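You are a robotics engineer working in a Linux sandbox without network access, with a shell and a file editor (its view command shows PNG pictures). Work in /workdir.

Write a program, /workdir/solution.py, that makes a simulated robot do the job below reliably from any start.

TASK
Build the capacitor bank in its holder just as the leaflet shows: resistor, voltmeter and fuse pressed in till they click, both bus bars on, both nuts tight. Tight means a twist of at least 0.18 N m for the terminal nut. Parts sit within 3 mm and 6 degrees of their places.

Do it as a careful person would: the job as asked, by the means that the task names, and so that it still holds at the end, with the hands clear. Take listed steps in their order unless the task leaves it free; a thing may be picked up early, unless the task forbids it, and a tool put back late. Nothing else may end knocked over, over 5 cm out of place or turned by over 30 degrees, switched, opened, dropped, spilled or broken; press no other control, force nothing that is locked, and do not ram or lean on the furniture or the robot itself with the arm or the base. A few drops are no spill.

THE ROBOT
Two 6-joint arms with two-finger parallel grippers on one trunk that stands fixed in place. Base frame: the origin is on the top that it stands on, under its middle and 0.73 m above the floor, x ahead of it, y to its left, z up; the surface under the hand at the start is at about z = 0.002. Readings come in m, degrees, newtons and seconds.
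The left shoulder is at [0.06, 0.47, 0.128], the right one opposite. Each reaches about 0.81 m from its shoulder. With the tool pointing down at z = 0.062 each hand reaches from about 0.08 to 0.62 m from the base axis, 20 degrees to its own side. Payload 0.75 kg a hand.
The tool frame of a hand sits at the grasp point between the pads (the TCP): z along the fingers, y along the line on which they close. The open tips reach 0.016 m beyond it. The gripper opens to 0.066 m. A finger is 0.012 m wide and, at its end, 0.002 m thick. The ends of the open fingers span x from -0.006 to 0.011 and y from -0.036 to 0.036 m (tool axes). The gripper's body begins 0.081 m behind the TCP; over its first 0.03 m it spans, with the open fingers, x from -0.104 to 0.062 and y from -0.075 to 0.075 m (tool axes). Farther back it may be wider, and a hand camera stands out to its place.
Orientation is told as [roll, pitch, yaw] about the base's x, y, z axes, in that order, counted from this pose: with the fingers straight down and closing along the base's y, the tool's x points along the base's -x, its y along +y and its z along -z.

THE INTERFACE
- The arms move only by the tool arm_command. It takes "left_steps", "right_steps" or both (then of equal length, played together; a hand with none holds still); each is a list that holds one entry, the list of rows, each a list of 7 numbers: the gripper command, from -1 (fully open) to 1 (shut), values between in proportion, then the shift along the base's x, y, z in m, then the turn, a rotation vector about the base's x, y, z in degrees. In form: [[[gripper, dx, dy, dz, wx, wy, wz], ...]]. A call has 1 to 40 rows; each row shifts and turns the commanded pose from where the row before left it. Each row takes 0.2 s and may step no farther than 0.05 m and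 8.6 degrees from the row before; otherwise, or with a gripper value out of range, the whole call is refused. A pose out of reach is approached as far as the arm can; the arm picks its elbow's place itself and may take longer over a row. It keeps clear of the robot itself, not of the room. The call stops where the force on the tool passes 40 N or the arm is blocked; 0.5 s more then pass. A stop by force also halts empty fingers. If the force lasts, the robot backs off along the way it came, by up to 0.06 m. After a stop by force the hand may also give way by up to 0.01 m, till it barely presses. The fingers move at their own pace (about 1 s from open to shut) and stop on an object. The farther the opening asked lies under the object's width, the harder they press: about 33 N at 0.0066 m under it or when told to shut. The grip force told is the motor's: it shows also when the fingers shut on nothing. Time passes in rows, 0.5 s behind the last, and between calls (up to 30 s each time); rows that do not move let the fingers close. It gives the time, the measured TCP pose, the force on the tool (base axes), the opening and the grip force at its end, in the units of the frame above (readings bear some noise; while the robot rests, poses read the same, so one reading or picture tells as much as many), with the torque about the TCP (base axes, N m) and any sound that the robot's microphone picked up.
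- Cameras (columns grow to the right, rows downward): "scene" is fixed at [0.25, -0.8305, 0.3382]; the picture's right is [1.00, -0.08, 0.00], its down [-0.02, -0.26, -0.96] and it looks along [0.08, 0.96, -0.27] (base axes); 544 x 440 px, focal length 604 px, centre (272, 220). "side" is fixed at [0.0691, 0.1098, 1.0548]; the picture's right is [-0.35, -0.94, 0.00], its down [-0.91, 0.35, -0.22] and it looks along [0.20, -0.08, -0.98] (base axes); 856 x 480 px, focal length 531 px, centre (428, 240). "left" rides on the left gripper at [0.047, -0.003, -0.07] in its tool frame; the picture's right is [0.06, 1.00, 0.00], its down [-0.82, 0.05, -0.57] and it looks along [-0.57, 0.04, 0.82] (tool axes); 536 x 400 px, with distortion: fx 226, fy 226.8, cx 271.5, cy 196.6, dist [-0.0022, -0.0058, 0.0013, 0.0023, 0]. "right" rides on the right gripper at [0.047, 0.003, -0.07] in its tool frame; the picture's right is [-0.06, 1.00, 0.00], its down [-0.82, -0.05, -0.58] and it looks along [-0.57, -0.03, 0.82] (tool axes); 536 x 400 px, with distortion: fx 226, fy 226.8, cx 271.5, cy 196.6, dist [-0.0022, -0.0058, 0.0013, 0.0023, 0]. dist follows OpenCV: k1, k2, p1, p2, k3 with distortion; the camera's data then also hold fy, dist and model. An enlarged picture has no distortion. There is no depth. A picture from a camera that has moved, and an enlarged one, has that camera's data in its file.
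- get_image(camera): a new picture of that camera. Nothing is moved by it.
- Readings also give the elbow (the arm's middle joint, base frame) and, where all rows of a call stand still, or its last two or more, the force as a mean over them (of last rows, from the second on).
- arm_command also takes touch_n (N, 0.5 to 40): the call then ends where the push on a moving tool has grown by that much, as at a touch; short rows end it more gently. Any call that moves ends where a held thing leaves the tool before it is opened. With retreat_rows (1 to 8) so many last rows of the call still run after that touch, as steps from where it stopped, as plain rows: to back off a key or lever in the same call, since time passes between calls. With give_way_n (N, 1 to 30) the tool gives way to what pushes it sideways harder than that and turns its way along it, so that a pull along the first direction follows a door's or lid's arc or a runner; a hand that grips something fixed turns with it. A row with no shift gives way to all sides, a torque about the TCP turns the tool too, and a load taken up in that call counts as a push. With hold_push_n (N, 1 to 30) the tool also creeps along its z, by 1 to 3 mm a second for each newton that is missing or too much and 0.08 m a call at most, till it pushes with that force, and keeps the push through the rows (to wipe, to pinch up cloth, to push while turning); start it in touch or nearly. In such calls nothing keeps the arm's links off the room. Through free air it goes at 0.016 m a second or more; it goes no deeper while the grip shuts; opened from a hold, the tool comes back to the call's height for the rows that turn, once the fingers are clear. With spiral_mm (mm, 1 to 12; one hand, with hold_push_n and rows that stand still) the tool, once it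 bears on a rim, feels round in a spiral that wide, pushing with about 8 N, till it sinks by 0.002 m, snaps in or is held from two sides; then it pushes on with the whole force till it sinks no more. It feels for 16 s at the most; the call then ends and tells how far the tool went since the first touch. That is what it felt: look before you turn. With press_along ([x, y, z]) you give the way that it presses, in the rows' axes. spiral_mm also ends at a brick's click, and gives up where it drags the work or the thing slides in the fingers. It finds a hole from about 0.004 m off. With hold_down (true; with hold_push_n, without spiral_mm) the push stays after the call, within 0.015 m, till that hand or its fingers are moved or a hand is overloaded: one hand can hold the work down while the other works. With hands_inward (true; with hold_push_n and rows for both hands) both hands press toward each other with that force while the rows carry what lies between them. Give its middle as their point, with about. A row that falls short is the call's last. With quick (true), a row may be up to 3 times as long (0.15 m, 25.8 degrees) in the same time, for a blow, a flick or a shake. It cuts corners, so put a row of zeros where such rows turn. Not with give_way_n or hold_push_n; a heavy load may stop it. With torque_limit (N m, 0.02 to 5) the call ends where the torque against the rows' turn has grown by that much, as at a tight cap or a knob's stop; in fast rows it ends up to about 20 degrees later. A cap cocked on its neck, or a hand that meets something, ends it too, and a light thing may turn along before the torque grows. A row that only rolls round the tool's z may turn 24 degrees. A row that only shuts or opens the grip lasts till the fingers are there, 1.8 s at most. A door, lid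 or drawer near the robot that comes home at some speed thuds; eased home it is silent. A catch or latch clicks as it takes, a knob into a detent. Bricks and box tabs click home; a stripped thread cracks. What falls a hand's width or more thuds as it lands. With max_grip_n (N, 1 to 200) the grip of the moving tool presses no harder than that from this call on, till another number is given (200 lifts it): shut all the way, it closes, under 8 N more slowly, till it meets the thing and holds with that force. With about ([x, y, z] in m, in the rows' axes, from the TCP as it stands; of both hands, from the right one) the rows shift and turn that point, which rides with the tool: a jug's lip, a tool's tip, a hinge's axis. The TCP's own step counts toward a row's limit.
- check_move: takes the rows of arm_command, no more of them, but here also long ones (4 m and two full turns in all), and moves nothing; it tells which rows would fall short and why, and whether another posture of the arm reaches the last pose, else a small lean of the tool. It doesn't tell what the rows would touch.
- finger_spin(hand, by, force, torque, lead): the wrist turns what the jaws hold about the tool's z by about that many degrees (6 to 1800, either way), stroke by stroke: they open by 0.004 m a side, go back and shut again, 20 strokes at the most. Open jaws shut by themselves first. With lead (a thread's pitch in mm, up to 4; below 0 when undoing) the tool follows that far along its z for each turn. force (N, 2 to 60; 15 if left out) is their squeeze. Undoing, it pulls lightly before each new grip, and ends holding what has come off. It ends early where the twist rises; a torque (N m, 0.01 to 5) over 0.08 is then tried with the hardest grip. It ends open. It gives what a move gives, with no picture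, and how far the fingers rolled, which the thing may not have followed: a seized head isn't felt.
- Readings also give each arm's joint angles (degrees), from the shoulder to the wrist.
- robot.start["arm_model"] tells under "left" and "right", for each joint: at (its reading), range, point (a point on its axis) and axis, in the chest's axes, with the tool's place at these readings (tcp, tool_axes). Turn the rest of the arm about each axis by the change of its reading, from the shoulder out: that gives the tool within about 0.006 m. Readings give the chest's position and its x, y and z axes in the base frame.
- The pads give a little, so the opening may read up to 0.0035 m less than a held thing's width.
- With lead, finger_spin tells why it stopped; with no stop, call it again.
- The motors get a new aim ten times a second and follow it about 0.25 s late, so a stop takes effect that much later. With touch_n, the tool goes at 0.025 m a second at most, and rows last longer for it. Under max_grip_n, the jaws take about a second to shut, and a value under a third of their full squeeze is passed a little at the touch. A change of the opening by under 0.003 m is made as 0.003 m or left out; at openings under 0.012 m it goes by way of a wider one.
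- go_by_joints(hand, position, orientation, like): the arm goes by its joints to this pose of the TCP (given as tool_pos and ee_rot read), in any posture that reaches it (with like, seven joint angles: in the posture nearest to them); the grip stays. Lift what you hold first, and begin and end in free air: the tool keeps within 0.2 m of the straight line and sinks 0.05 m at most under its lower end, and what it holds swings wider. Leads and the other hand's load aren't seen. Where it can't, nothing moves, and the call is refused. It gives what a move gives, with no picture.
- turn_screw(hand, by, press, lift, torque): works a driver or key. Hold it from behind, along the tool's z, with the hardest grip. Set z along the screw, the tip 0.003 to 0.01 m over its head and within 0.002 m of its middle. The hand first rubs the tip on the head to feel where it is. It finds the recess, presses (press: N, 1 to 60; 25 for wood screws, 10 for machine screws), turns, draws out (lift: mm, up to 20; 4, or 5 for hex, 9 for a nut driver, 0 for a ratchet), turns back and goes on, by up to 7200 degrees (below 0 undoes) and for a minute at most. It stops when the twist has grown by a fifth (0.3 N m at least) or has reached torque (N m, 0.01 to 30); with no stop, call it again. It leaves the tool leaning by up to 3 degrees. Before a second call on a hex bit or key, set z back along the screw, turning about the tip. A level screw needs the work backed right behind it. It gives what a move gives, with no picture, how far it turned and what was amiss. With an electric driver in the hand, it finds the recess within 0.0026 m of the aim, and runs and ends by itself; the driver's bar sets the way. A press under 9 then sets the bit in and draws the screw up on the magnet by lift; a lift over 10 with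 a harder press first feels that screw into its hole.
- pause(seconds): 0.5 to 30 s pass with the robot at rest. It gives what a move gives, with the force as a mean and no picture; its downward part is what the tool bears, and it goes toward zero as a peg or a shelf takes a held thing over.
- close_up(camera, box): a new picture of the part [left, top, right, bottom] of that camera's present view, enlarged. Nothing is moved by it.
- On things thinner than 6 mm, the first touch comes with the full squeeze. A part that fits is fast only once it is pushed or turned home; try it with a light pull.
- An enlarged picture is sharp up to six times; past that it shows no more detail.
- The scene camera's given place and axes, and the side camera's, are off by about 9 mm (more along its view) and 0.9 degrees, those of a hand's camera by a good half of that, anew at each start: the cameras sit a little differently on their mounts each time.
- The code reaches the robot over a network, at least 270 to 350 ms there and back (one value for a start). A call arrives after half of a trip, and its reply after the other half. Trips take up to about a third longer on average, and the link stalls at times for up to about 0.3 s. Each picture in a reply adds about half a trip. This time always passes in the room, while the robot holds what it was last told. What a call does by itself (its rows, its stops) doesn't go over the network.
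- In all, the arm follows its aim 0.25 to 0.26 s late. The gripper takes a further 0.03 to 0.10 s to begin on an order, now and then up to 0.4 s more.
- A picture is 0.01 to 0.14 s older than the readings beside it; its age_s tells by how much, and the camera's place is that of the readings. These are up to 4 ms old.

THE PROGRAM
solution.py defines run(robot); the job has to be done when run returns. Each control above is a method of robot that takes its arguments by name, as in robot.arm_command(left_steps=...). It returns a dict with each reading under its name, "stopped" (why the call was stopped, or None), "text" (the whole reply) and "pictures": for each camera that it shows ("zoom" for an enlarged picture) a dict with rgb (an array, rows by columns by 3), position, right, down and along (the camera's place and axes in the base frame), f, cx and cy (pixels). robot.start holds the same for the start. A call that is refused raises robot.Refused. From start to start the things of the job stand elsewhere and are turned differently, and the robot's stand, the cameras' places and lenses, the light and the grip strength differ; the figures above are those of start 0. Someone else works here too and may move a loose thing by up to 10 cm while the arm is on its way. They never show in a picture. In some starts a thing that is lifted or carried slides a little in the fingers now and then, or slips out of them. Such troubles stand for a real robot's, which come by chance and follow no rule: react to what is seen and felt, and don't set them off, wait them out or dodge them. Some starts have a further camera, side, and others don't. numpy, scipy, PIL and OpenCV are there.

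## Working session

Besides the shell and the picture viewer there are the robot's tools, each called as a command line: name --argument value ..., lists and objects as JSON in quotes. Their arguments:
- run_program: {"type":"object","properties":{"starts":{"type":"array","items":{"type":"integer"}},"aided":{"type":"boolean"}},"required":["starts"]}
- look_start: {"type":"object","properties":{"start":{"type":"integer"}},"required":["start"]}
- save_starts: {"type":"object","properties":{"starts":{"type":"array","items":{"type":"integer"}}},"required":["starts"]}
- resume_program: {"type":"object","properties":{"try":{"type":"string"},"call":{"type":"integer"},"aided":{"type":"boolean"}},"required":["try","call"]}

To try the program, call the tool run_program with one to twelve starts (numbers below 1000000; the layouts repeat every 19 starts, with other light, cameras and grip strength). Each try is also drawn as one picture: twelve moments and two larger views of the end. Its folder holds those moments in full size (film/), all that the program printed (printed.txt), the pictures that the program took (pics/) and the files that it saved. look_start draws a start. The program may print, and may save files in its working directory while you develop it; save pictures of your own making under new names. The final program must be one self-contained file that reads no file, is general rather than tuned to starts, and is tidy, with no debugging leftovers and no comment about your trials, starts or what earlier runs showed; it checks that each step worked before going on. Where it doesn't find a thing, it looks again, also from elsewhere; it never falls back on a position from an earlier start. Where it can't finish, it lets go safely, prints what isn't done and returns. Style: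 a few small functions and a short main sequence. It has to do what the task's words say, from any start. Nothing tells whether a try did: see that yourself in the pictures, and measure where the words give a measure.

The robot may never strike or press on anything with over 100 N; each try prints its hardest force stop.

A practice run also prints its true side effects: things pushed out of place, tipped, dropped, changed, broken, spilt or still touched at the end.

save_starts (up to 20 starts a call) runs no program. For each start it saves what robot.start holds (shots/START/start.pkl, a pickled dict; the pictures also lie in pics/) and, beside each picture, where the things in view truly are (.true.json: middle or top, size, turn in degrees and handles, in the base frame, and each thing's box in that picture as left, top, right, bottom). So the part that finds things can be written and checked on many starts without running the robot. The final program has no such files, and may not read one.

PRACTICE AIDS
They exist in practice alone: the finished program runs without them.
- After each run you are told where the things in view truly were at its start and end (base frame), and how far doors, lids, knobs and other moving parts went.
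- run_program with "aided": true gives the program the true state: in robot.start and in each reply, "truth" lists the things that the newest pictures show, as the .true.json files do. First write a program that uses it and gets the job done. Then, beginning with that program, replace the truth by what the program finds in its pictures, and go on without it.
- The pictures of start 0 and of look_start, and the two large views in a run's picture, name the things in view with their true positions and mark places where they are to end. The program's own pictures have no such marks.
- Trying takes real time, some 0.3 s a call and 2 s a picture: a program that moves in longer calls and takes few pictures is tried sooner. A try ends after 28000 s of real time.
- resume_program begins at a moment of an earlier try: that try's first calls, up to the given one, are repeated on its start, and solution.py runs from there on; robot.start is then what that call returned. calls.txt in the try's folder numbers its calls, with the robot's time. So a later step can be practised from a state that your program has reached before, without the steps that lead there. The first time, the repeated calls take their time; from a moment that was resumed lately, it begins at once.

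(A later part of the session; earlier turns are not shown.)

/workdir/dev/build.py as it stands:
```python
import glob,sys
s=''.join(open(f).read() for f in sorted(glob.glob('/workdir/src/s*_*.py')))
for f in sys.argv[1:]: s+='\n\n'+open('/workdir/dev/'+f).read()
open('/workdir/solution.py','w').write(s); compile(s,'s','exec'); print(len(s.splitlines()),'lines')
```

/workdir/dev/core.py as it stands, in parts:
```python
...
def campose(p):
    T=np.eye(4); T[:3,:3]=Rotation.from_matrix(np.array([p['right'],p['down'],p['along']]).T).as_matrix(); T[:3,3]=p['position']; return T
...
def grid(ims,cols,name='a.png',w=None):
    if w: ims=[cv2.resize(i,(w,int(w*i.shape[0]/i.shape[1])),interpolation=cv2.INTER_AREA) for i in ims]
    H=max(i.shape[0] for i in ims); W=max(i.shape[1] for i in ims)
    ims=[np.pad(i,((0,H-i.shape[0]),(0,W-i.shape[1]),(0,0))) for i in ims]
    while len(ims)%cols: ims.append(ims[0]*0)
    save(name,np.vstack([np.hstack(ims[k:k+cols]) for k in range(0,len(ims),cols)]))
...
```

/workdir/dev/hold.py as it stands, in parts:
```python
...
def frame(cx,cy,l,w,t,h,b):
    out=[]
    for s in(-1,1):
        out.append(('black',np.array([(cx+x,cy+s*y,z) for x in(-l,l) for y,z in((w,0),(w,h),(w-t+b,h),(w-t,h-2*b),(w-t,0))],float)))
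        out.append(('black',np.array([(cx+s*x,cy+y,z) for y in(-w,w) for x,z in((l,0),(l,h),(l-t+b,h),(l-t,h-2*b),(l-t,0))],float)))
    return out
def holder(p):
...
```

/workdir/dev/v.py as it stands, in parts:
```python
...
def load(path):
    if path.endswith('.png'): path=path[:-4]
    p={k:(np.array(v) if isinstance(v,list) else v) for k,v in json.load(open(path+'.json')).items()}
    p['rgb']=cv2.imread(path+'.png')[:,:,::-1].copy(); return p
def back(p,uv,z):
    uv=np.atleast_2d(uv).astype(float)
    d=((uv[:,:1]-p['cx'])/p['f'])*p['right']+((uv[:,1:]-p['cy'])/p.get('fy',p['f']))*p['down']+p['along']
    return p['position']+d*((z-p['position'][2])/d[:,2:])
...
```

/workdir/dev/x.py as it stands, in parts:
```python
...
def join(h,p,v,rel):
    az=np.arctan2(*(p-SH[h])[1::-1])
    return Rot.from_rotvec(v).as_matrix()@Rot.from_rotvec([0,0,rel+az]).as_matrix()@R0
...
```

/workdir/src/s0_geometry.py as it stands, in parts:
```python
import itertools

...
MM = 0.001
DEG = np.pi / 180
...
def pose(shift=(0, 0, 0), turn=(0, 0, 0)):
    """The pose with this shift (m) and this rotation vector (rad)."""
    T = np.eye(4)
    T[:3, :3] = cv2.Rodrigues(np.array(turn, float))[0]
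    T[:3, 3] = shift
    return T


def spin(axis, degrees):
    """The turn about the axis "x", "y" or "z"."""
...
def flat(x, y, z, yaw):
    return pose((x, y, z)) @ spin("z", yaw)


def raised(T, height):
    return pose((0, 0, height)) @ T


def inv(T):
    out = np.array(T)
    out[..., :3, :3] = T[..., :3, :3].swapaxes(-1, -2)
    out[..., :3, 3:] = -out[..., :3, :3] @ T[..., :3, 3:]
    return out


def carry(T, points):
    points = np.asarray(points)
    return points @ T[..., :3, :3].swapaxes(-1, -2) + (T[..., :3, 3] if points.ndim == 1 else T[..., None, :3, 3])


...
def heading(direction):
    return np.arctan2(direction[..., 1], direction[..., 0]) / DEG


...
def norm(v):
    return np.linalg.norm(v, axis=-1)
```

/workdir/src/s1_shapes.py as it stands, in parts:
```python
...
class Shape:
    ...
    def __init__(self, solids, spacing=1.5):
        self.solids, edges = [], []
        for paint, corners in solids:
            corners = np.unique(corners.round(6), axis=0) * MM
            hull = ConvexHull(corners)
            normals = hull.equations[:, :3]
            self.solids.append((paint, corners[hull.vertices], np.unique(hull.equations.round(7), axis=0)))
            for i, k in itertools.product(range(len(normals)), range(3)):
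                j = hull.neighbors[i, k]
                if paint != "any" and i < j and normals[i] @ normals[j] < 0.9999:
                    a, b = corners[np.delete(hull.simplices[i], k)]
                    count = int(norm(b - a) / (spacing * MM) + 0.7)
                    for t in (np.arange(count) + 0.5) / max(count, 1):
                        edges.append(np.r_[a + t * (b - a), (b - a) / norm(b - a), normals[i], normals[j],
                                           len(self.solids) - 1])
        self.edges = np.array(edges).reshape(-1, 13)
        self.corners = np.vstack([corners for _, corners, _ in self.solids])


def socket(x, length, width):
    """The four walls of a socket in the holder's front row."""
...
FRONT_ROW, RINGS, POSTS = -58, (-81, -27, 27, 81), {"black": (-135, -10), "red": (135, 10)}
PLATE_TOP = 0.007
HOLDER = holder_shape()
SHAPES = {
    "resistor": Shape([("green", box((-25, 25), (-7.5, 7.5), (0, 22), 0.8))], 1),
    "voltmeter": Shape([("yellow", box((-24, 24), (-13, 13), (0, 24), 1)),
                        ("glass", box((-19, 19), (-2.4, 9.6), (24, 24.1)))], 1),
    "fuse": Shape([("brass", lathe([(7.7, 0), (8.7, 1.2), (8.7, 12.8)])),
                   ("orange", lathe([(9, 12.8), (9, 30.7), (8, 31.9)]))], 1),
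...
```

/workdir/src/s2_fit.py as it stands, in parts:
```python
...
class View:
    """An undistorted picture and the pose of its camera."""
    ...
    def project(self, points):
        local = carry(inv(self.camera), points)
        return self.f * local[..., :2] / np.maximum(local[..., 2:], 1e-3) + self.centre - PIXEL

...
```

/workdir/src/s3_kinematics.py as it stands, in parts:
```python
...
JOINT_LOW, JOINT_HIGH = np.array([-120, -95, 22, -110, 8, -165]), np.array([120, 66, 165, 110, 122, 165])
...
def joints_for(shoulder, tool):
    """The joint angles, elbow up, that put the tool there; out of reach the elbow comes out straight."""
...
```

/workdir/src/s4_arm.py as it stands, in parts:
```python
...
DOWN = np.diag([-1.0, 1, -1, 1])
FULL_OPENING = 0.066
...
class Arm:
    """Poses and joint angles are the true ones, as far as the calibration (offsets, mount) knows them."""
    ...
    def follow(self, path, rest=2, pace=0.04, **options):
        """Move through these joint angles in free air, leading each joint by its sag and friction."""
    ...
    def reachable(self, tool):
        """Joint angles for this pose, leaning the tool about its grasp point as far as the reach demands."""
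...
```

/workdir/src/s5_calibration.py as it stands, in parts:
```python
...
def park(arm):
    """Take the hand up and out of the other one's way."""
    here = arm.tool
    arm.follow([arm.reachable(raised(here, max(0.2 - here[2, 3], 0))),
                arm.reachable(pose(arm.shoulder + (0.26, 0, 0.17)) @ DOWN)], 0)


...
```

View /workdir/pics/sv2.png

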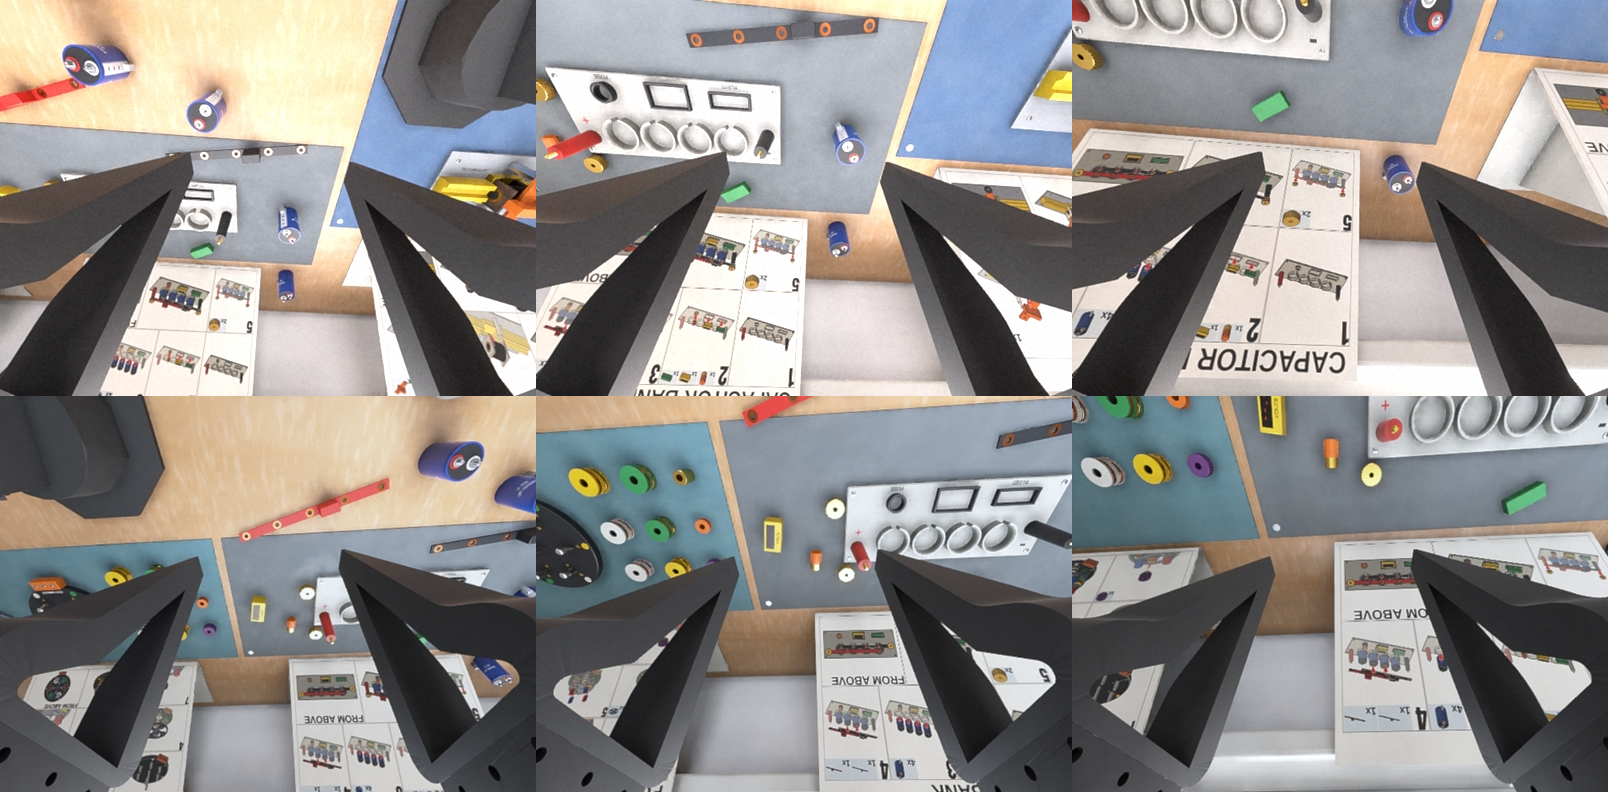

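View /workdir/pics/sv23.png

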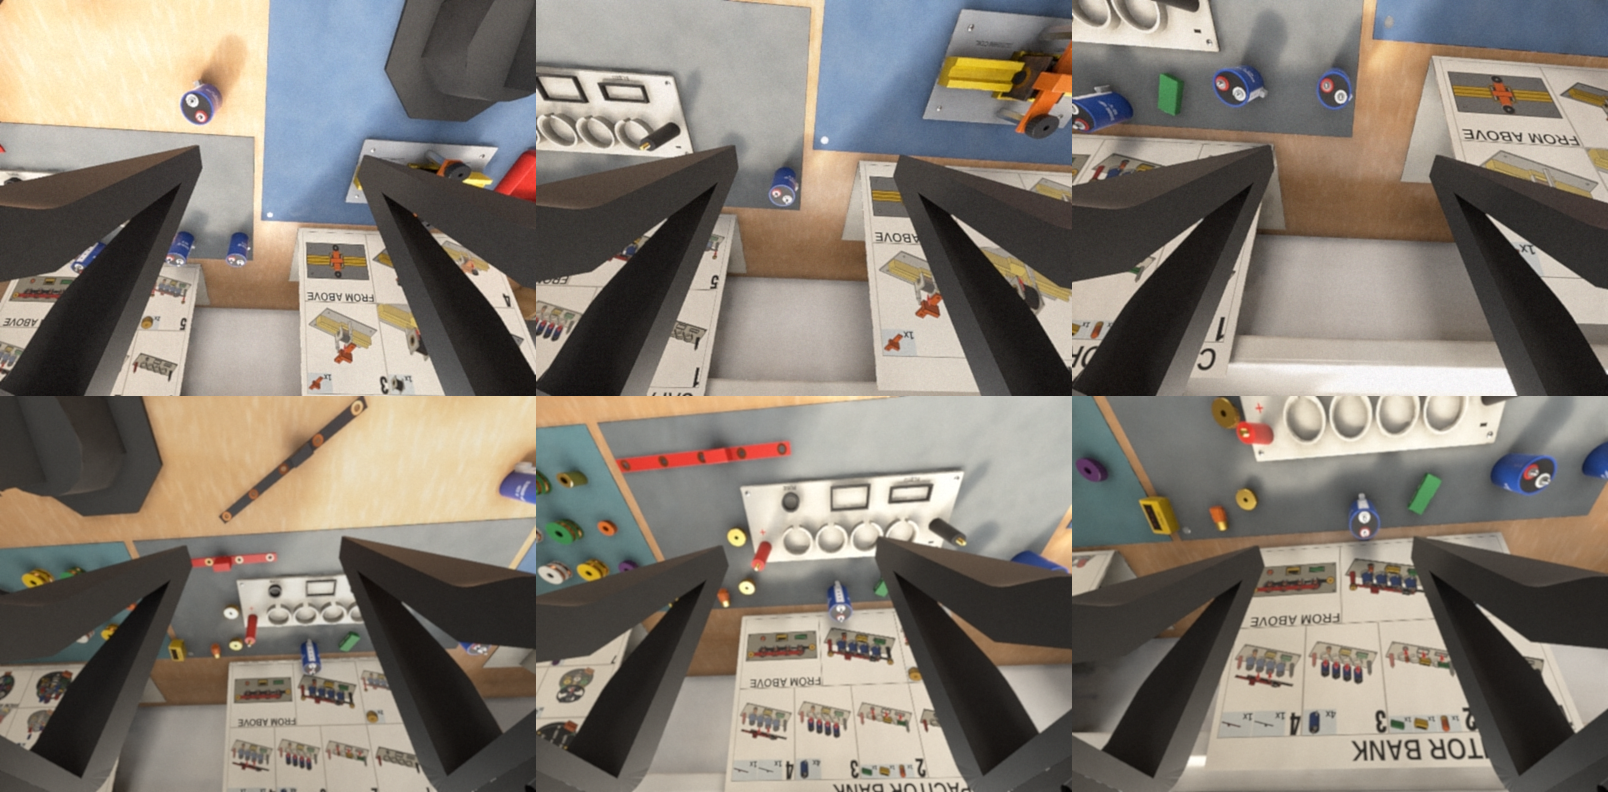

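```bash
cd /workdir/dev && cat > l2.py <<'EOF'
import glob,json,pickle,numpy as np
MINE=('can capacitor','red bus bar','black bus bar','terminal nut','voltmeter','bleed resistor','fuse cartridge')
def things(s):
    out={}
    for f in glob.glob(f'/workdir/shots/{s}/pics/*.true.json'):
        for t in json.load(open(f))['things']: out[(t['name'],tuple(t.get('centre',t.get('top',[0]*3))))]=t
    return list(out.values())
if __name__=='__main__':
  HH=pickle.load(open('HH.pkl','rb'))
  for s in range(19):
    th=things(s); H=HH[s]
    L=sorted([(t['centre'],t['size'],t['yaw']) for t in th if t['name']=='leaflet'],key=lambda a:a[0][1])
    print(s,'H',H[:2,3].round(3),round(np.degrees(np.arctan2(H[1,0],H[0,0]))),'|',' '.join(f'{c[0]:.3f},{c[1]:.2f},{y:.0f}' for c,z,y in L),'|',' '.join(f"{t['name'][:3]}({t['centre'][0]:.2f},{t['centre'][1]:.2f})" for t in th if t['name'] in MINE and t['centre'][0]>0.485))
  print([t for t in things(0) if t['name'] not in MINE and ('centre' not in t or t['name']=='leaflet')])
EOF
python3 l2.py; python3 lay.py
```

```text
0 H [ 0.367 -0.03 ] -90 | 0.624,-0.01,-88 | 
1 H [ 0.383 -0.036] -90 | 0.493,0.60,-90 | can(0.54,0.24)
2 H [0.375 0.011] -90 | 0.625,0.01,-91 | can(0.56,0.28)
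3 H [ 0.374 -0.05 ] -90 |  | 
4 H [ 0.371 -0.132] -91 | 0.494,0.50,-90 | 
5 H [0.355 0.026] -90 | 0.616,-0.07,-92 | 
6 H [ 0.38  -0.051] -90 | 0.622,-0.02,-92 | 
7 H [0.372 0.063] -90 | 0.619,0.06,-90 | 
8 H [0.374 0.04 ] -91 | 0.625,0.07,-89 | 
9 H [ 0.369 -0.024] -89 | 0.624,-0.04,-91 | red(0.49,-0.31)
10 H [0.368 0.063] -90 | 0.622,0.09,-92 | 
11 H [ 0.366 -0.036] -90 | 0.623,0.02,-89 | ble(0.49,-0.29)
12 H [0.369 0.06 ] -90 |  | 
13 H [0.367 0.055] -91 | 0.624,0.04,-91 | 
14 H [0.367 0.066] -90 | 0.628,0.08,-92 | vol(0.49,-0.18)
15 H [ 0.385 -0.064] -91 | 0.627,-0.03,-90 | can(0.56,0.29)
16 H [0.383 0.063] -90 | 0.619,0.04,-89 | fus(0.56,-0.25)
17 H [0.373 0.066] -90 | 0.619,0.02,-90 | 
18 H [ 0.383 -0.048] -90 | 0.611,-0.04,-89 | 
[{'name': 'leaflet', 'centre': [0.624, -0.011, 0.133], 'size': [0.42, 0.193, 0.265], 'yaw': -88.0, 'tilt': 0, 'foot_top_z': [0.0, 0.265], 'box': [78, 202, 377, 409]}]
0 [367. -30. -90.] [(0.624, -0.011, -88.0)]
1 [383. -36. -90.] [(0.626, -0.063, -92.0), (0.493, 0.6, -90.0)]
2 [375.  11. -90.] [(0.625, 0.009, -91.0)]
3 [374. -50. -90.] [(0.493, 0.6, -90.0)]
4 [ 371. -132.  -90.] [(0.494, 0.5, -90.0)]
5 [355.  26. -90.] [(0.616, -0.07, -92.0)]
6 [380. -51. -90.] [(0.622, -0.022, -92.0)]
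7 [372.  63. -90.] [(0.619, 0.06, -90.0)]
8 [374.  40. -91.] [(0.625, 0.067, -89.0)]
9 [369. -24. -89.] [(0.624, -0.042, -91.0)]
10 [368.  63. -90.] [(0.622, 0.091, -92.0)]
11 [366. -36. -90.] [(0.623, 0.017, -89.0)]
12 [369.  60. -90.] []
13 [367.  55. -91.] [(0.624, 0.038, -91.0)]
14 [367.  66. -90.] [(0.628, 0.076, -92.0)]
15 [385. -64. -91.] [(0.627, -0.025, -90.0)]
16 [383.  63. -90.] [(0.619, 0.045, -89.0)]
17 [373.  66. -90.] [(0.619, 0.021, -90.0)]
18 [383. -48. -90.] [(0.611, -0.041, -89.0)]
```

View /workdir/start0/pics/000_scene.png

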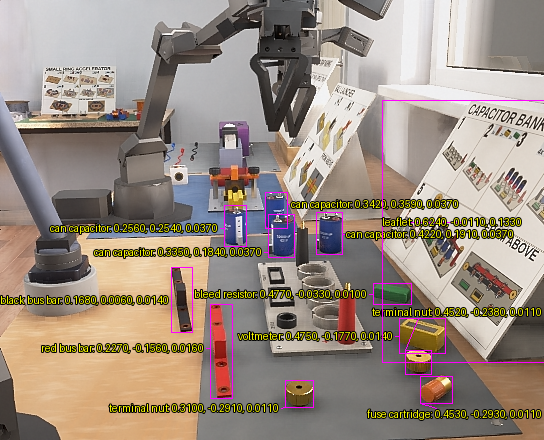

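```bash
cd /workdir && python3 - <<'EOF'
import re
p='src/s1_shapes.py'; s=open(p).read()
s=s.replace('''        self.corners = np.vstack([corners for _, corners, _ in self.solids])
''','''        self.corners = np.vstack([corners for _, corners, _ in self.solids])
        self.blocks = [((c.max(0) + c.min(0)) / 2, np.ptp(c, axis=0) / 2, len(c) > 20) for _, c, _ in self.solids
                       if np.ptp(c[:, 2]) > 1.5 * MM]
''')
open(p,'w').write(s)
EOF
cat > src/s6_bench.py <<'EOF'


# ---------------------------------------------------------------- the parts, their places and what stands in the way

PAD_TIP = np.array([3.3, 0, 16.7]) * MM
ROUND = range(0, 360, 15)
UPRIGHT, ON_SIDE = np.eye(4), spin("x", 90)


class Kind:
    """A kind of part. Lengths are given in mm.

    pinches: (point, frame whose y is the closing line, width); passes: how far the fingertips may pass the point;
    places: (x, y, z, yaw) in the holder; entry: how deep it goes into or onto its place.
    """

    def __init__(self, name, pinches, passes, places, entry, rests=(UPRIGHT,), any_yaw=False):
        self.name, self.shape, self.entry, self.any_yaw = name, SHAPES[name], entry * MM, any_yaw
        self.places = [flat(x * MM, y * MM, z * MM, yaw) for x, y, z, yaw in places]
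        self.rests = [raised(rest, -carry(rest, self.shape.corners)[:, 2].min()) for rest in rests]
        options = list(itertools.product(pinches, range(-180, 180, 15), passes))
        self.grasps = np.array([pose(np.array(point) * MM) @ frame @ spin("y", pitch) @ DOWN
                                @ pose((0, 0, depth * MM) - PAD_TIP) for (point, frame, _), pitch, depth in options])
        self.widths = np.array([width * MM for (_, _, width), _, _ in options])
        self.shallow = np.array([1 - depth / max(passes) for _, _, depth in options])
        low, high = self.shape.corners.min(0), self.shape.corners.max(0)
        self.middle, self.size = (low + high) / 2, high - low
        self.bounds = lattice(low, high, 0.03)


def lattice(low, high, spacing):
    axes = [np.linspace(a, b, int(np.ceil((b - a) / spacing)) + 1) for a, b in zip(low, high)]
    return np.array(list(itertools.product(*axes)))


def around(point, widths, frame=UPRIGHT):
    return [(point, frame @ spin("z", yaw), width) for yaw, width in widths.items()]


KINDS = {kind.name: kind for kind in [
    Kind("resistor", around((0, 0, 14.5), {0: 15, 90: 50, 180: 15, 270: 50})
         + around((0, 0, 11), {0: 22, 180: 22}, ON_SIDE), (2, 3.5, 5), [(-85, FRONT_ROW, 0, 0)], 6.7,
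         (UPRIGHT, ON_SIDE, spin("x", -90))),
    Kind("voltmeter", around((0, 0, 15), {0: 26, 90: 48, 180: 26, 270: 48}), (3, 5.5), [(0, FRONT_ROW, 0, 0)], 6.7),
    Kind("fuse", around((0, 0, 21), dict.fromkeys(ROUND, 18)), (3, 6), [(85, FRONT_ROW, 0, 0)], 11.8,
         (UPRIGHT, ON_SIDE), any_yaw=True),
    Kind("can", around((0, 0, 42), dict.fromkeys(ROUND, 40)), (8,), [(x, 0, 0, 0) for x in RINGS], 14),
    Kind("black bar", around((-27, 0, 16), {0: 12, 180: 12}), (7,), [(-27, -10, 63.3, 0)], 7.2),
    Kind("red bar", around((-27, 0, 16), {0: 12, 180: 12}), (7,), [(27, 10, 63.3, 180)], 7.2),
    Kind("nut", around((0, 0, 10.5), dict.fromkeys(ROUND, 27)), (3, 5.5), [(*at, 66.3, 0) for at in POSTS.values()], 0,
         any_yaw=True),
]}


class Part:
    def __init__(self, kind, T):
        self.kind, self.pose, self.place = kind, T, None

    @property
    def middle(self):
        return carry(self.pose, self.kind.middle)

    @property
    def bottom(self):
        return carry(self.pose, self.kind.shape.corners)[:, 2].min()


def hand_points(opening):
    """Points on the fingers, the gripper's body, the camera and the wrist, in the tool's frame."""
    finger = [(x, y, 16.7 - back) for back in (0, 8, 17, 27, 39, 51)
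              for x in (-2.5 - 0.33 * back, 3.3, 9 + 0.19 * back) for y in (0, 2.5 + 0.42 * back)]
    finger = np.array(finger + [(x, 32, -45) for x in (-32, 0, 32)]) * MM + (0, opening / 2, 0)
    body = [lattice((-104, -75, -81), (62, 75, -81), 35), lattice((-104, -75, -130), (75, 75, -130), 200),
            lattice((35, -25, -58), (72, 25, -58), 40), lattice((-45, -45, -220), (45, 45, -220), 90)]
    return np.vstack([finger, finger * (1, -1, 1), np.vstack(body) * MM])


def distances(points, block):
    """How far the points lie outside a block: (pose, half size, whether it is round about its z)."""
    T, half, is_round = block
    over = np.abs(carry(inv(T), points)) - half
    if is_round:
        over = np.stack([norm(over[..., :2] + half[:2]) - half[0], over[..., 2]], -1)
    return norm(np.maximum(over, 0)) + np.minimum(over.max(-1), 0)


def slab(foot, low, high):
    """The room of a leaflet whose foot runs along y at this x and which leans back."""
    middle = pose((foot, (low + high) / 2, 0)) @ spin("y", 28) @ pose((0.1, 0, 0.1))
    return middle, np.array([0.1, (high - low) / 2, 0.21]), False


class Bench:
    """What is known of the table: the holder, the parts, and the room that belongs to other things."""

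    def __init__(self, holder):
        self.holder, self.parts = holder, []

    def scene(self, without=None):
        return [(HOLDER, self.holder)] + [(p.kind.shape, p.pose) for p in self.parts if p is not without]

    def obstacles(self, without=None):
        y, low, high = self.holder[1, 3], -0.8, 0.8
        for beside in [part.middle[1] for part in self.parts if part.middle[0] > LEAFLET_FOOT - 0.005]:
            low, high = (low, min(high, beside - 0.05)) if beside > y else (max(low, beside + 0.05), high)
        fixed = [slab(LEAFLET_FOOT, low, high), slab(0.39, y + 0.42, 1), slab(LEAFLET_FOOT, -1, y - 0.38),
                 (pose((0.3, y + 0.75, 0)), np.array([0.3, 0.25, 0.1]), False),
                 (pose((0.4, y - 0.63, 0)), np.array([0.2, 0.25, 0.04]), False),
                 (np.eye(4), np.array([0.055, 0.055, 1]), True)]
        fixed += [(pose((0.06, side * 0.47, 0)), np.array([0.095, 0.095, 0.17]), True) for side in (-1, 1)]
        return fixed + [(T @ pose(middle), half, is_round) for shape, T in self.scene(without)
                        for middle, half, is_round in shape.blocks]

    def free_places(self, kind):
        taken = [part.place for part in self.parts if part.kind is kind]
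        return [k for k in range(len(kind.places)) if k not in taken]


LEAFLET_FOOT = 0.515


def clearance(points, obstacles, floor=-1.0, most=0.04):
    """The least distance of each set of points (last but one axis) from the obstacles that rise above the floor."""
    least = np.full(points.shape[:-1], most)
    cloud = points.reshape(-1, 3)
    low, high = cloud.min(0), cloud.max(0)
    for block in obstacles:
        T, half, _ = block
        extent = np.abs(T[:3, :3]) @ half
        if T[2, 3] + extent[2] > floor + MM and np.all(np.abs(T[:3, 3] - (low + high) / 2) < extent + (high - low) / 2 + most):
            near = np.all(np.abs(points - T[:3, 3]) < extent + most, axis=-1)
            least[near] = np.minimum(least[near], distances(points[near], block))
    return least.min(-1)
EOF
cat > src/s7_planner.py <<'EOF'


# ---------------------------------------------------------------- choosing arms, grasps and stops on the way

def approach_opening(width):
    return np.minimum(width + 0.016, FULL_OPENING)


def grasp_costs(arms, kind, T, floor, obstacles, fitting):
    """For each arm and grasp, how awkward it is to hold a part at this pose; fitting: it is being put in its place."""
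    tools = T @ kind.grasps
    lean = np.arccos(np.clip(-tools[:, 2, 2], -1, 1)) / DEG
    costs = np.full((len(arms), len(tools)), np.inf)
    usable = (np.abs(tools[:, 2, 1]) < 0.17) & (lean < (3 if fitting and kind.name == "nut" else 62))
    for width in np.unique(kind.widths[usable]):
        chosen = np.flatnonzero(usable & (kind.widths == width))
        points = carry(tools[chosen], hand_points(width + 0.008 if fitting else approach_opening(width)))
        heights = points[..., 2] - floor
        cost = 5 * np.exp(-clearance(points, obstacles, floor) / (4 * MM)) + 0.5 * kind.shallow[chosen]
        cost += (lean[chosen] / (25 if fitting else 45)) ** 2 + 0.3 * (width > 0.045)
        cost += np.exp((2 * MM - heights.min(1)) / (0.5 * MM)).clip(0, 1e6) + np.exp(2 - heights[:, 78:].min(1) / 0.005)
        for own, arm in zip(costs, arms):
            joints = joints_for(arm.shoulder, raised(tools[chosen], 0.025))
            margins = np.minimum(joints - JOINT_LOW, JOINT_HIGH - joints) / (5, 5, 6, 8, 4, 8)
            own[chosen] = np.where(margins.min(1) > 0.1, cost + 2 * np.exp(-margins.clip(0)).sum(1), np.inf)
    return costs


def stops(bench, kind, obstacles):
    """Roomy poses on the table between the arms at which a part can be set down to be taken anew."""
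    mat_edge = bench.holder[0, 3] - 0.145
    poses = []
    for band in (-0.1, 0, 0.1):
        spots = lattice((0.11, band - 0.04, 0), (0.29, band + 0.04, 0), 0.02)
        dislike = 0.1 * norm(spots - (0.18, 0, 0)) + 0.015 * (np.abs(spots[:, 0] - mat_edge) < 0.03)
        for rest, yaw in itertools.product(kind.rests, range(0, 360, 30)):
            turned = spin("z", yaw) @ rest
            turned[:2, 3] -= carry(turned, kind.middle)[:2]
            room = clearance(spots[:, None] + carry(turned, kind.bounds), obstacles, 0.002, 0.05)
            best = np.argmax(room - dislike)
            if room[best] > 0.01:
                poses.append(pose(spots[best]) @ turned)
    return poses


Move = collections.namedtuple("Move", "cost part arm grasp width goal place")


def plan(bench, arms, part):
    """The first move of the easiest way to bring the part to a free place; place is None for a stop on the table."""
    kind, obstacles = part.kind, bench.obstacles(part)
    goals = [(bench.holder @ kind.places[k] @ spin("z", yaw), k) for k in bench.free_places(kind)
             for yaw in (ROUND if kind.any_yaw else [0])]
    goals += [(T, None) for T in stops(bench, kind, obstacles)]
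    costs = np.array([grasp_costs(arms, kind, T, 0 if k is None else T[2, 3] + min(kind.entry, 0.0067), obstacles,
                                  k is not None) for T, k in goals], np.float32)
    final = np.array([k is not None for _, k in goals])
    rest = np.where(final, 0, np.inf)
    for _ in range(3):
        onward = (costs + rest[:, None, None]).min(0) + 1.5
        rest = np.where(final, 0, (costs + onward).min((1, 2)))
    totals = grasp_costs(arms, kind, part.pose, part.bottom, obstacles, False) + costs + rest[:, None, None] + 1.5
    goal, arm, grasp = np.unravel_index(totals.argmin(), totals.shape)
    return Move(totals.min(), part, arms[arm], kind.grasps[grasp], kind.widths[grasp], *goals[goal])
EOF
sed -i 's/^import itertools/import collections\nimport itertools/' src/s0_geometry.py
cat > dev/truthpose.py <<'EOF'
NAMES={'can capacitor':'can','red bus bar':'red bar','black bus bar':'black bar','terminal nut':'nut','voltmeter':'voltmeter','bleed resistor':'resistor','fuse cartridge':'fuse'}
def truth_part(t):
    kind=KINDS[NAMES[t['name']]]; yaw=t['yaw']; R=np.eye(4)
    if 'bar' in kind.name: yaw+=180
    if t.get('tilt',0)>60:
        R=spin('x',90)
        if kind.name=='fuse': yaw+=90
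    T=spin('z',yaw)@R
    T[:3,3]=np.array(t['centre'])-carry(T,kind.middle)
    return Part(kind,T)
EOF
cat > dev/pl.py <<'EOF'
import os,time
os.environ['SRC']='s[0-9]_*.py'
import core
from core import *
exec(open('/workdir/dev/truthpose.py').read())
from l2 import things
HH=pickle.load(open('/workdir/dev/HH.pkl','rb'))
class A:
    def __init__(s,n,y): s.name=n; s.shoulder=np.array([.06,y,.128])
arms=[A('L',.47),A('R',-.47)]
def bench_of(s):
    H=HH[s]; b=Bench(flat(H[0,3],H[1,3],PLATE_TOP,heading(H[:,0])))
    b.parts=[truth_part(t) for t in things(s) if t['name'] in NAMES]
    return b
def lean(T): return round(np.degrees(np.arccos(min(1,-T[2,2])))*(1 if T[2,0]<0 else -1))
if __name__=='__main__':
  for s in map(int,sys.argv[1:]):
    b=bench_of(s); out=[]; t0=time.time(); n=0
    for name,kind in KINDS.items():
        for _ in kind.places:
            ps=[p for p in b.parts if p.kind is kind and p.place is None]
            if not ps: out.append(name+' MISSING'); continue
            m=min((plan(b,arms,p) for p in ps),key=lambda m:m.cost); n+=len(ps); p=m.part; txt=f'{name[:3]} {m.cost:.1f}:'
            for k in range(5):
                if not np.isfinite(m.cost): break
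                c=clearance(carry(p.pose@m.grasp,hand_points(approach_opening(m.width))),b.obstacles(p),p.bottom)
                txt+=f' {m.arm.name}{lean(p.pose@m.grasp)}>{lean(m.goal@m.grasp)}'+(f'(c{c*1000:.0f})' if c<.008 else '')
                p.pose,p.place=m.goal,m.place
                if m.place is not None: break
                m=plan(b,arms,p); n+=1
            out.append(txt)
    print(s,f'{(time.time()-t0)/n:.1f}s',' | '.join(out),flush=True)
EOF
cd dev && (timeout 500 python3 pl.py 0 1 2 3 4 5 6 7 8 9 > /tmp/a.txt 2>&1 & timeout 500 python3 pl.py 10 11 12 13 14 15 16 17 18 > /tmp/b.txt 2>&1; wait; cat /tmp/a.txt /tmp/b.txt)
```

```text
0 2.0s res 14.3: L30>30 L45>-45 L0>0 | vol 3.4: R-15>-15 | fus 11.5: R15>15 R45>-45 R0>0 | can 1.5: L0>0 | can 1.7: L0>0 | can 2.2: L15>15 | can 3.1: L0>0 R0>0 | bla 2.3: L0>0 | red 2.1: R0>0 | nut 1.6: R0>0 | nut 3.2: R0>0 L0>0
1 2.0s res 12.9: L0>0 L45>-45 L0>0 | vol 2.4: R0>0 | fus 13.0: L-15>-15(c6) R45>-45 R0>0 | can 1.5: R0>0 | can 1.6: L0>0 | can 2.5: L0>0 | can 4.2: L30>30 R0>0 | bla 2.2: L0>0 | red 2.4: R0>0 | nut 1.6: R0>0 | nut 3.3: R0>0 L0>0
2 2.2s res 15.1: L-15>-15 R45>-45 L0>0 | vol 1.8: R0>0 | fus 10.7: R45>-45(c4) R0>0 | can 1.5: L0>0 | can 1.6: L0>0 | can 2.6: R-15>-15 | can 4.1: L30>30 R0>0 | bla 2.1: L0>0 | red 2.2: R0>0 | nut 2.0: R0>0 | nut 3.7: R-15>-15 L0>0
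3 2.2s res 12.4: R0>0 L45>-45 L0>0 | vol 1.8: R0>0 | fus 11.0: R0>0 R45>-45 R0>0 | can 1.6: L0>0 | can 1.8: R0>0 | can 2.2: L-15>-15 | can 3.9: R-30>-30 | bla 2.6: L0>0 | red 2.1: R0>0 | nut 1.7: R0>0 | nut 3.2: R0>0 L0>0
4 1.9s res 13.2: R0>0 L45>-45 L0>0 | vol 2.5: R0>0 | fus 10.7: R45>-45(c6) R0>0 | can 1.7: R0>0 | can 2.1: L15>15 | can 3.0: L0>0 R0>0 | can 3.3: L15>15 R0>0 | bla 2.1: R0>0 | red 2.1: R0>0 | nut 1.7: R0>0 | nut 2.1: R0>0
5 2.1s res 16.3: R15>15 L45>-45(c5) L0>0 | vol 1.9: R0>0 | fus 12.5: L0>0 L45>-45(c6) R0>0 | can 1.5: L0>0 | can 1.5: R0>0 | can 1.6: L0>0 | can 1.8: L0>0 | bla 2.2: L0>0 | red 2.1: R0>0 | nut 1.6: R0>0 | nut 3.7: L15>15 L0>0
6 1.9s res 13.6: R0>0 R45>-45 L0>0 | vol 1.8: R0>0 | fus 12.2: R45>-45(c3) R0>0 | can 1.6: L0>0 | can 2.1: L15>15 | can 3.0: L0>0 R0>0 | can 3.2: L0>0 R0>0 | bla 4.2: L-15>-15 L0>0 | red 2.1: R0>0 | nut 1.7: R0>0 | nut 3.2: R0>0 L0>0
7 1.8s res 12.7: R0>0 L45>-45 L0>0 | vol 2.6: R15>15 | fus 10.8: R0>0 R45>-45 R0>0 | can 1.5: L0>0 | can 1.5: L0>0 | can 1.6: L0>0 | can 2.5: L-15>-15 | bla 2.1: L0>0 | red 2.6: L0>0 | nut 1.7: R0>0 | nut 3.3: L0>0
8 2.1s res 14.1: L45>-45(c4) L0>0 | vol 3.8: R-15>-15 | fus 11.3: R0>0 L45>-45 R0>0 | can 1.5: L0>0 | can 1.6: L0>0 | can 1.7: L0>0 | can 2.1: L15>15 | bla 2.2: L0>0 | red 2.4: R0>0 | nut 1.6: R0>0 | nut 1.9: L0>0
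9 1.9s res 14.0: R0>0 L45>-45 L0>0 | vol 1.8: R0>0 | fus 12.8: R30>30 R45>-45 R0>0 | can 1.5: L0>0 | can 1.7: L0>0 | can 2.2: L15>15 | can 3.1: L0>0 R0>0 | bla 2.1: L0>0 | red 16.5: R-15>-15(c-4) R0>0 | nut 1.6: R0>0 | nut 4.0: L-15>-15 L0>0
10 2.2s res 17.1: R30>30 L45>-45(c5) L0>0 | vol 2.8: R15>15 | fus 12.4: R-15>-15 R45>-45 R-15>-15 | can 1.5: L0>0 | can 1.5: L0>0 | can 1.6: L0>0 | can 4.3: L-30>-30 R0>0 | bla 2.1: L0>0 | red 3.1: L0>0 | nut 1.7: R0>0 | nut 1.7: L0>0
11 2.2s res 15.0: R-15>-15 L45>-45 L0>0 | vol 1.8: R0>0 | fus 11.6: L45>-45(c3) R0>0 | can 1.5: L0>0 | can 1.8: L0>0 | can 3.0: R-15>-15 | can 3.1: L0>0 R0>0 | bla 2.4: L0>0 | red 2.1: R0>0 | nut 1.7: R0>0 | nut 4.4: R0>0(c7) L0>0
12 1.9s res 14.9: R0>0 L45>-45 L0>0 | vol 2.2: L0>0 | fus 9.7: L45>-45(c7) R0>0 | can 1.5: L0>0 | can 1.6: L0>0 | can 1.6: L0>0 | can 2.1: L15>15 | bla 2.1: L0>0 | red 3.8: R0>0 | nut 1.7: R0>0 | nut 1.9: L0>0
13 1.8s res 12.5: L45>-45(c5) L0>0 | vol 2.7: R15>15 | fus 11.0: L45>-45(c4) L0>0 | can 1.5: L0>0 | can 1.6: L0>0 | can 1.6: L0>0 | can 2.2: L-15>-15 | bla 2.1: L0>0 | red 3.7: R0>0(c7) | nut 1.6: L0>0 | nut 1.7: R0>0
14 2.1s res 15.1: L15>15(c8) R45>-45 L15>15 | vol 3.4: R-15>-15 | fus 13.4: R-30>-30(c8) R45>-45 R0>0 | can 1.5: L0>0 | can 1.5: L0>0 | can 1.6: L0>0 | can 4.1: L-30>-30 R0>0 | bla 2.1: L0>0 | red 3.7: L0>0 | nut 1.7: R0>0 | nut 4.0: R0>0 L0>0
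15 1.9s res 11.8: R45>-45 R0>0 | vol 3.4: L-15>-15 | fus 11.0: R0>0 R45>-45 R0>0 | can 1.6: R0>0 | can 1.6: L0>0 | can 2.1: L15>15 | can 11.7: L-45>-45(c-1) R0>0 | bla 4.1: L-15>-15 R0>0 | red 2.1: R0>0 | nut 1.7: R0>0 | nut 3.3: R0>0 L0>0
16 1.8s res 12.8: L0>0 R45>-45 L0>0 | vol 4.5: R15>15(c7) L0>0 | fus 10.5: R45>-45(c5) R0>0 | can 1.5: L0>0 | can 1.7: L0>0 | can 1.8: L0>0 | can 3.7: L-15>-15 R0>0 | bla 2.1: L0>0 | red 5.3: R-30>-30 L0>0 | nut 1.7: R0>0 | nut 3.2: R0>0 L0>0
17 1.8s res 13.7: L45>-45(c3) L0>0 | vol 3.3: R-15>-15 | fus 12.6: R15>15(c6) L45>-45 R0>0 | can 1.5: L0>0 | can 1.5: L0>0 | can 1.6: L0>0 | can 2.3: L0>0 | bla 2.1: L0>0 | red 4.0: R0>0 L0>0 | nut 1.7: R0>0 | nut 3.4: R0>0 L0>0
18 1.9s res 13.4: R-15>-15 L45>-45 L0>0 | vol 1.8: R0>0 | fus 11.1: R45>-45 R-15>-15 | can 1.6: L0>0 | can 2.1: L15>15 | can 2.1: R-15>-15 | can 3.3: L0>0 R0>0 | bla 2.4: L0>0 | red 2.1: R0>0 | nut 2.1: R0>0 | nut 3.8: R0>0 L0>0
```

```bash
cd /workdir && cat > dev/t_hand.py <<'EOF'
import pickle
def run(robot):
    arms=[Arm(robot,n) for n in('left','right')]
    for a in arms: park(a)
    a=arms[1]; out=[]
    for yaw in (0,90):
        a.follow([a.reachable(pose((.29,-.35,.17))@spin('z',yaw)@DOWN)])
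        r=robot.close_up(camera='scene',box=[100,20,460,311])
        out.append((r['pictures']['zoom'],a.tool))
    pickle.dump(out,open('hand.pkl','wb'))
EOF
python3 dev/build.py t_hand.py
```

```text
822 lines
```

run_program --starts '[0]'

```text
start 0: the program ran to its end; ended at 14 s after 6 calls; force stops 0; side effects: none; picture: runs/014_start0/film.png
truly, at the start (base frame, m): can capacitor middle [0.422, 0.191, 0.037], turned -121.0 degrees; can capacitor middle [0.342, 0.359, 0.037], turned 107.0 degrees; can capacitor middle [0.256, 0.254, 0.037], turned 20.0 degrees; can capacitor middle [0.335, 0.184, 0.037], turned -83.0 degrees; red bus bar middle [0.227, -0.156, 0.016], turned -87.0 degrees; black bus bar middle [0.168, 0.006, 0.014], turned -82.0 degrees; terminal nut middle [0.452, -0.238, 0.011], turned 72.0 degrees; terminal nut middle [0.31, -0.291, 0.011], turned 160.0 degrees; voltmeter middle [0.475, -0.177, 0.014], turned 139.0 degrees; bleed resistor middle [0.477, -0.033, 0.01], turned 145.0 degrees; fuse cartridge middle [0.453, -0.293, 0.011], turned -143.0 degrees; leaflet middle [0.624, -0.011, 0.133], turned -88.0 degrees; brass spacer middle [0.265, -0.42, 0.015], turned -90.0 degrees; thrust collar middle [0.335, -0.42, 0.007], turned -90.0 degrees; thumb nut middle [0.405, -0.42, 0.011], turned -90.0 degrees; green stator coil middle [0.265, -0.485, 0.013], turned 110.0 degrees
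truly, at the end (base frame, m): can capacitor middle [0.422, 0.191, 0.037], turned -121.0 degrees; can capacitor middle [0.342, 0.359, 0.037], turned 107.0 degrees; can capacitor middle [0.256, 0.254, 0.037], turned 20.0 degrees; can capacitor middle [0.335, 0.184, 0.037], turned -83.0 degrees; red bus bar middle [0.227, -0.156, 0.016], turned -87.0 degrees; black bus bar middle [0.168, 0.006, 0.014], turned -82.0 degrees; terminal nut middle [0.452, -0.238, 0.011], turned 72.0 degrees; terminal nut middle [0.31, -0.291, 0.011], turned 160.0 degrees; voltmeter middle [0.475, -0.177, 0.014], turned 139.0 degrees; bleed resistor middle [0.477, -0.033, 0.01], turned 145.0 degrees; fuse cartridge middle [0.453, -0.293, 0.011], turned -143.0 degrees; brass spacer middle [0.265, -0.42, 0.015], turned -90.0 degrees; thrust collar middle [0.335, -0.42, 0.007], turned -90.0 degrees; green stator coil middle [0.265, -0.485, 0.013], turned 110.0 degrees; thumb nut middle [0.405, -0.42, 0.011], turned -90.0 degrees; green stator coil middle [0.335, -0.485, 0.013], turned -40.0 degrees
```

```bash
cd /workdir/dev && cat > x.py <<'EOF'
import os
os.environ['SRC']='s[0-9]_*.py'
from core import *
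ims=[]
for k,(p,tool) in enumerate(pickle.load(open('/workdir/runs/014_start0/hand.pkl','rb'))):
    v=View(p,campose(p)); im=cv2.resize(v.rgb,None,fx=1.6,fy=1.6,interpolation=cv2.INTER_CUBIC)
    for a in range(-120,121,20):
        for z in range(-200,21,20):
            q=(a,0,z) if k==0 else (0,a,z)
            px=v.project(carry(tool,np.array(q)*MM))*1.6
            cv2.circle(im,tuple(px.round().astype(int)),2,(255,0,0) if a==0 or z==0 else (0,255,0),-1)
    ims.append(im)
grid(ims,2)
EOF
python3 x.py
```

```text
(no output)
```

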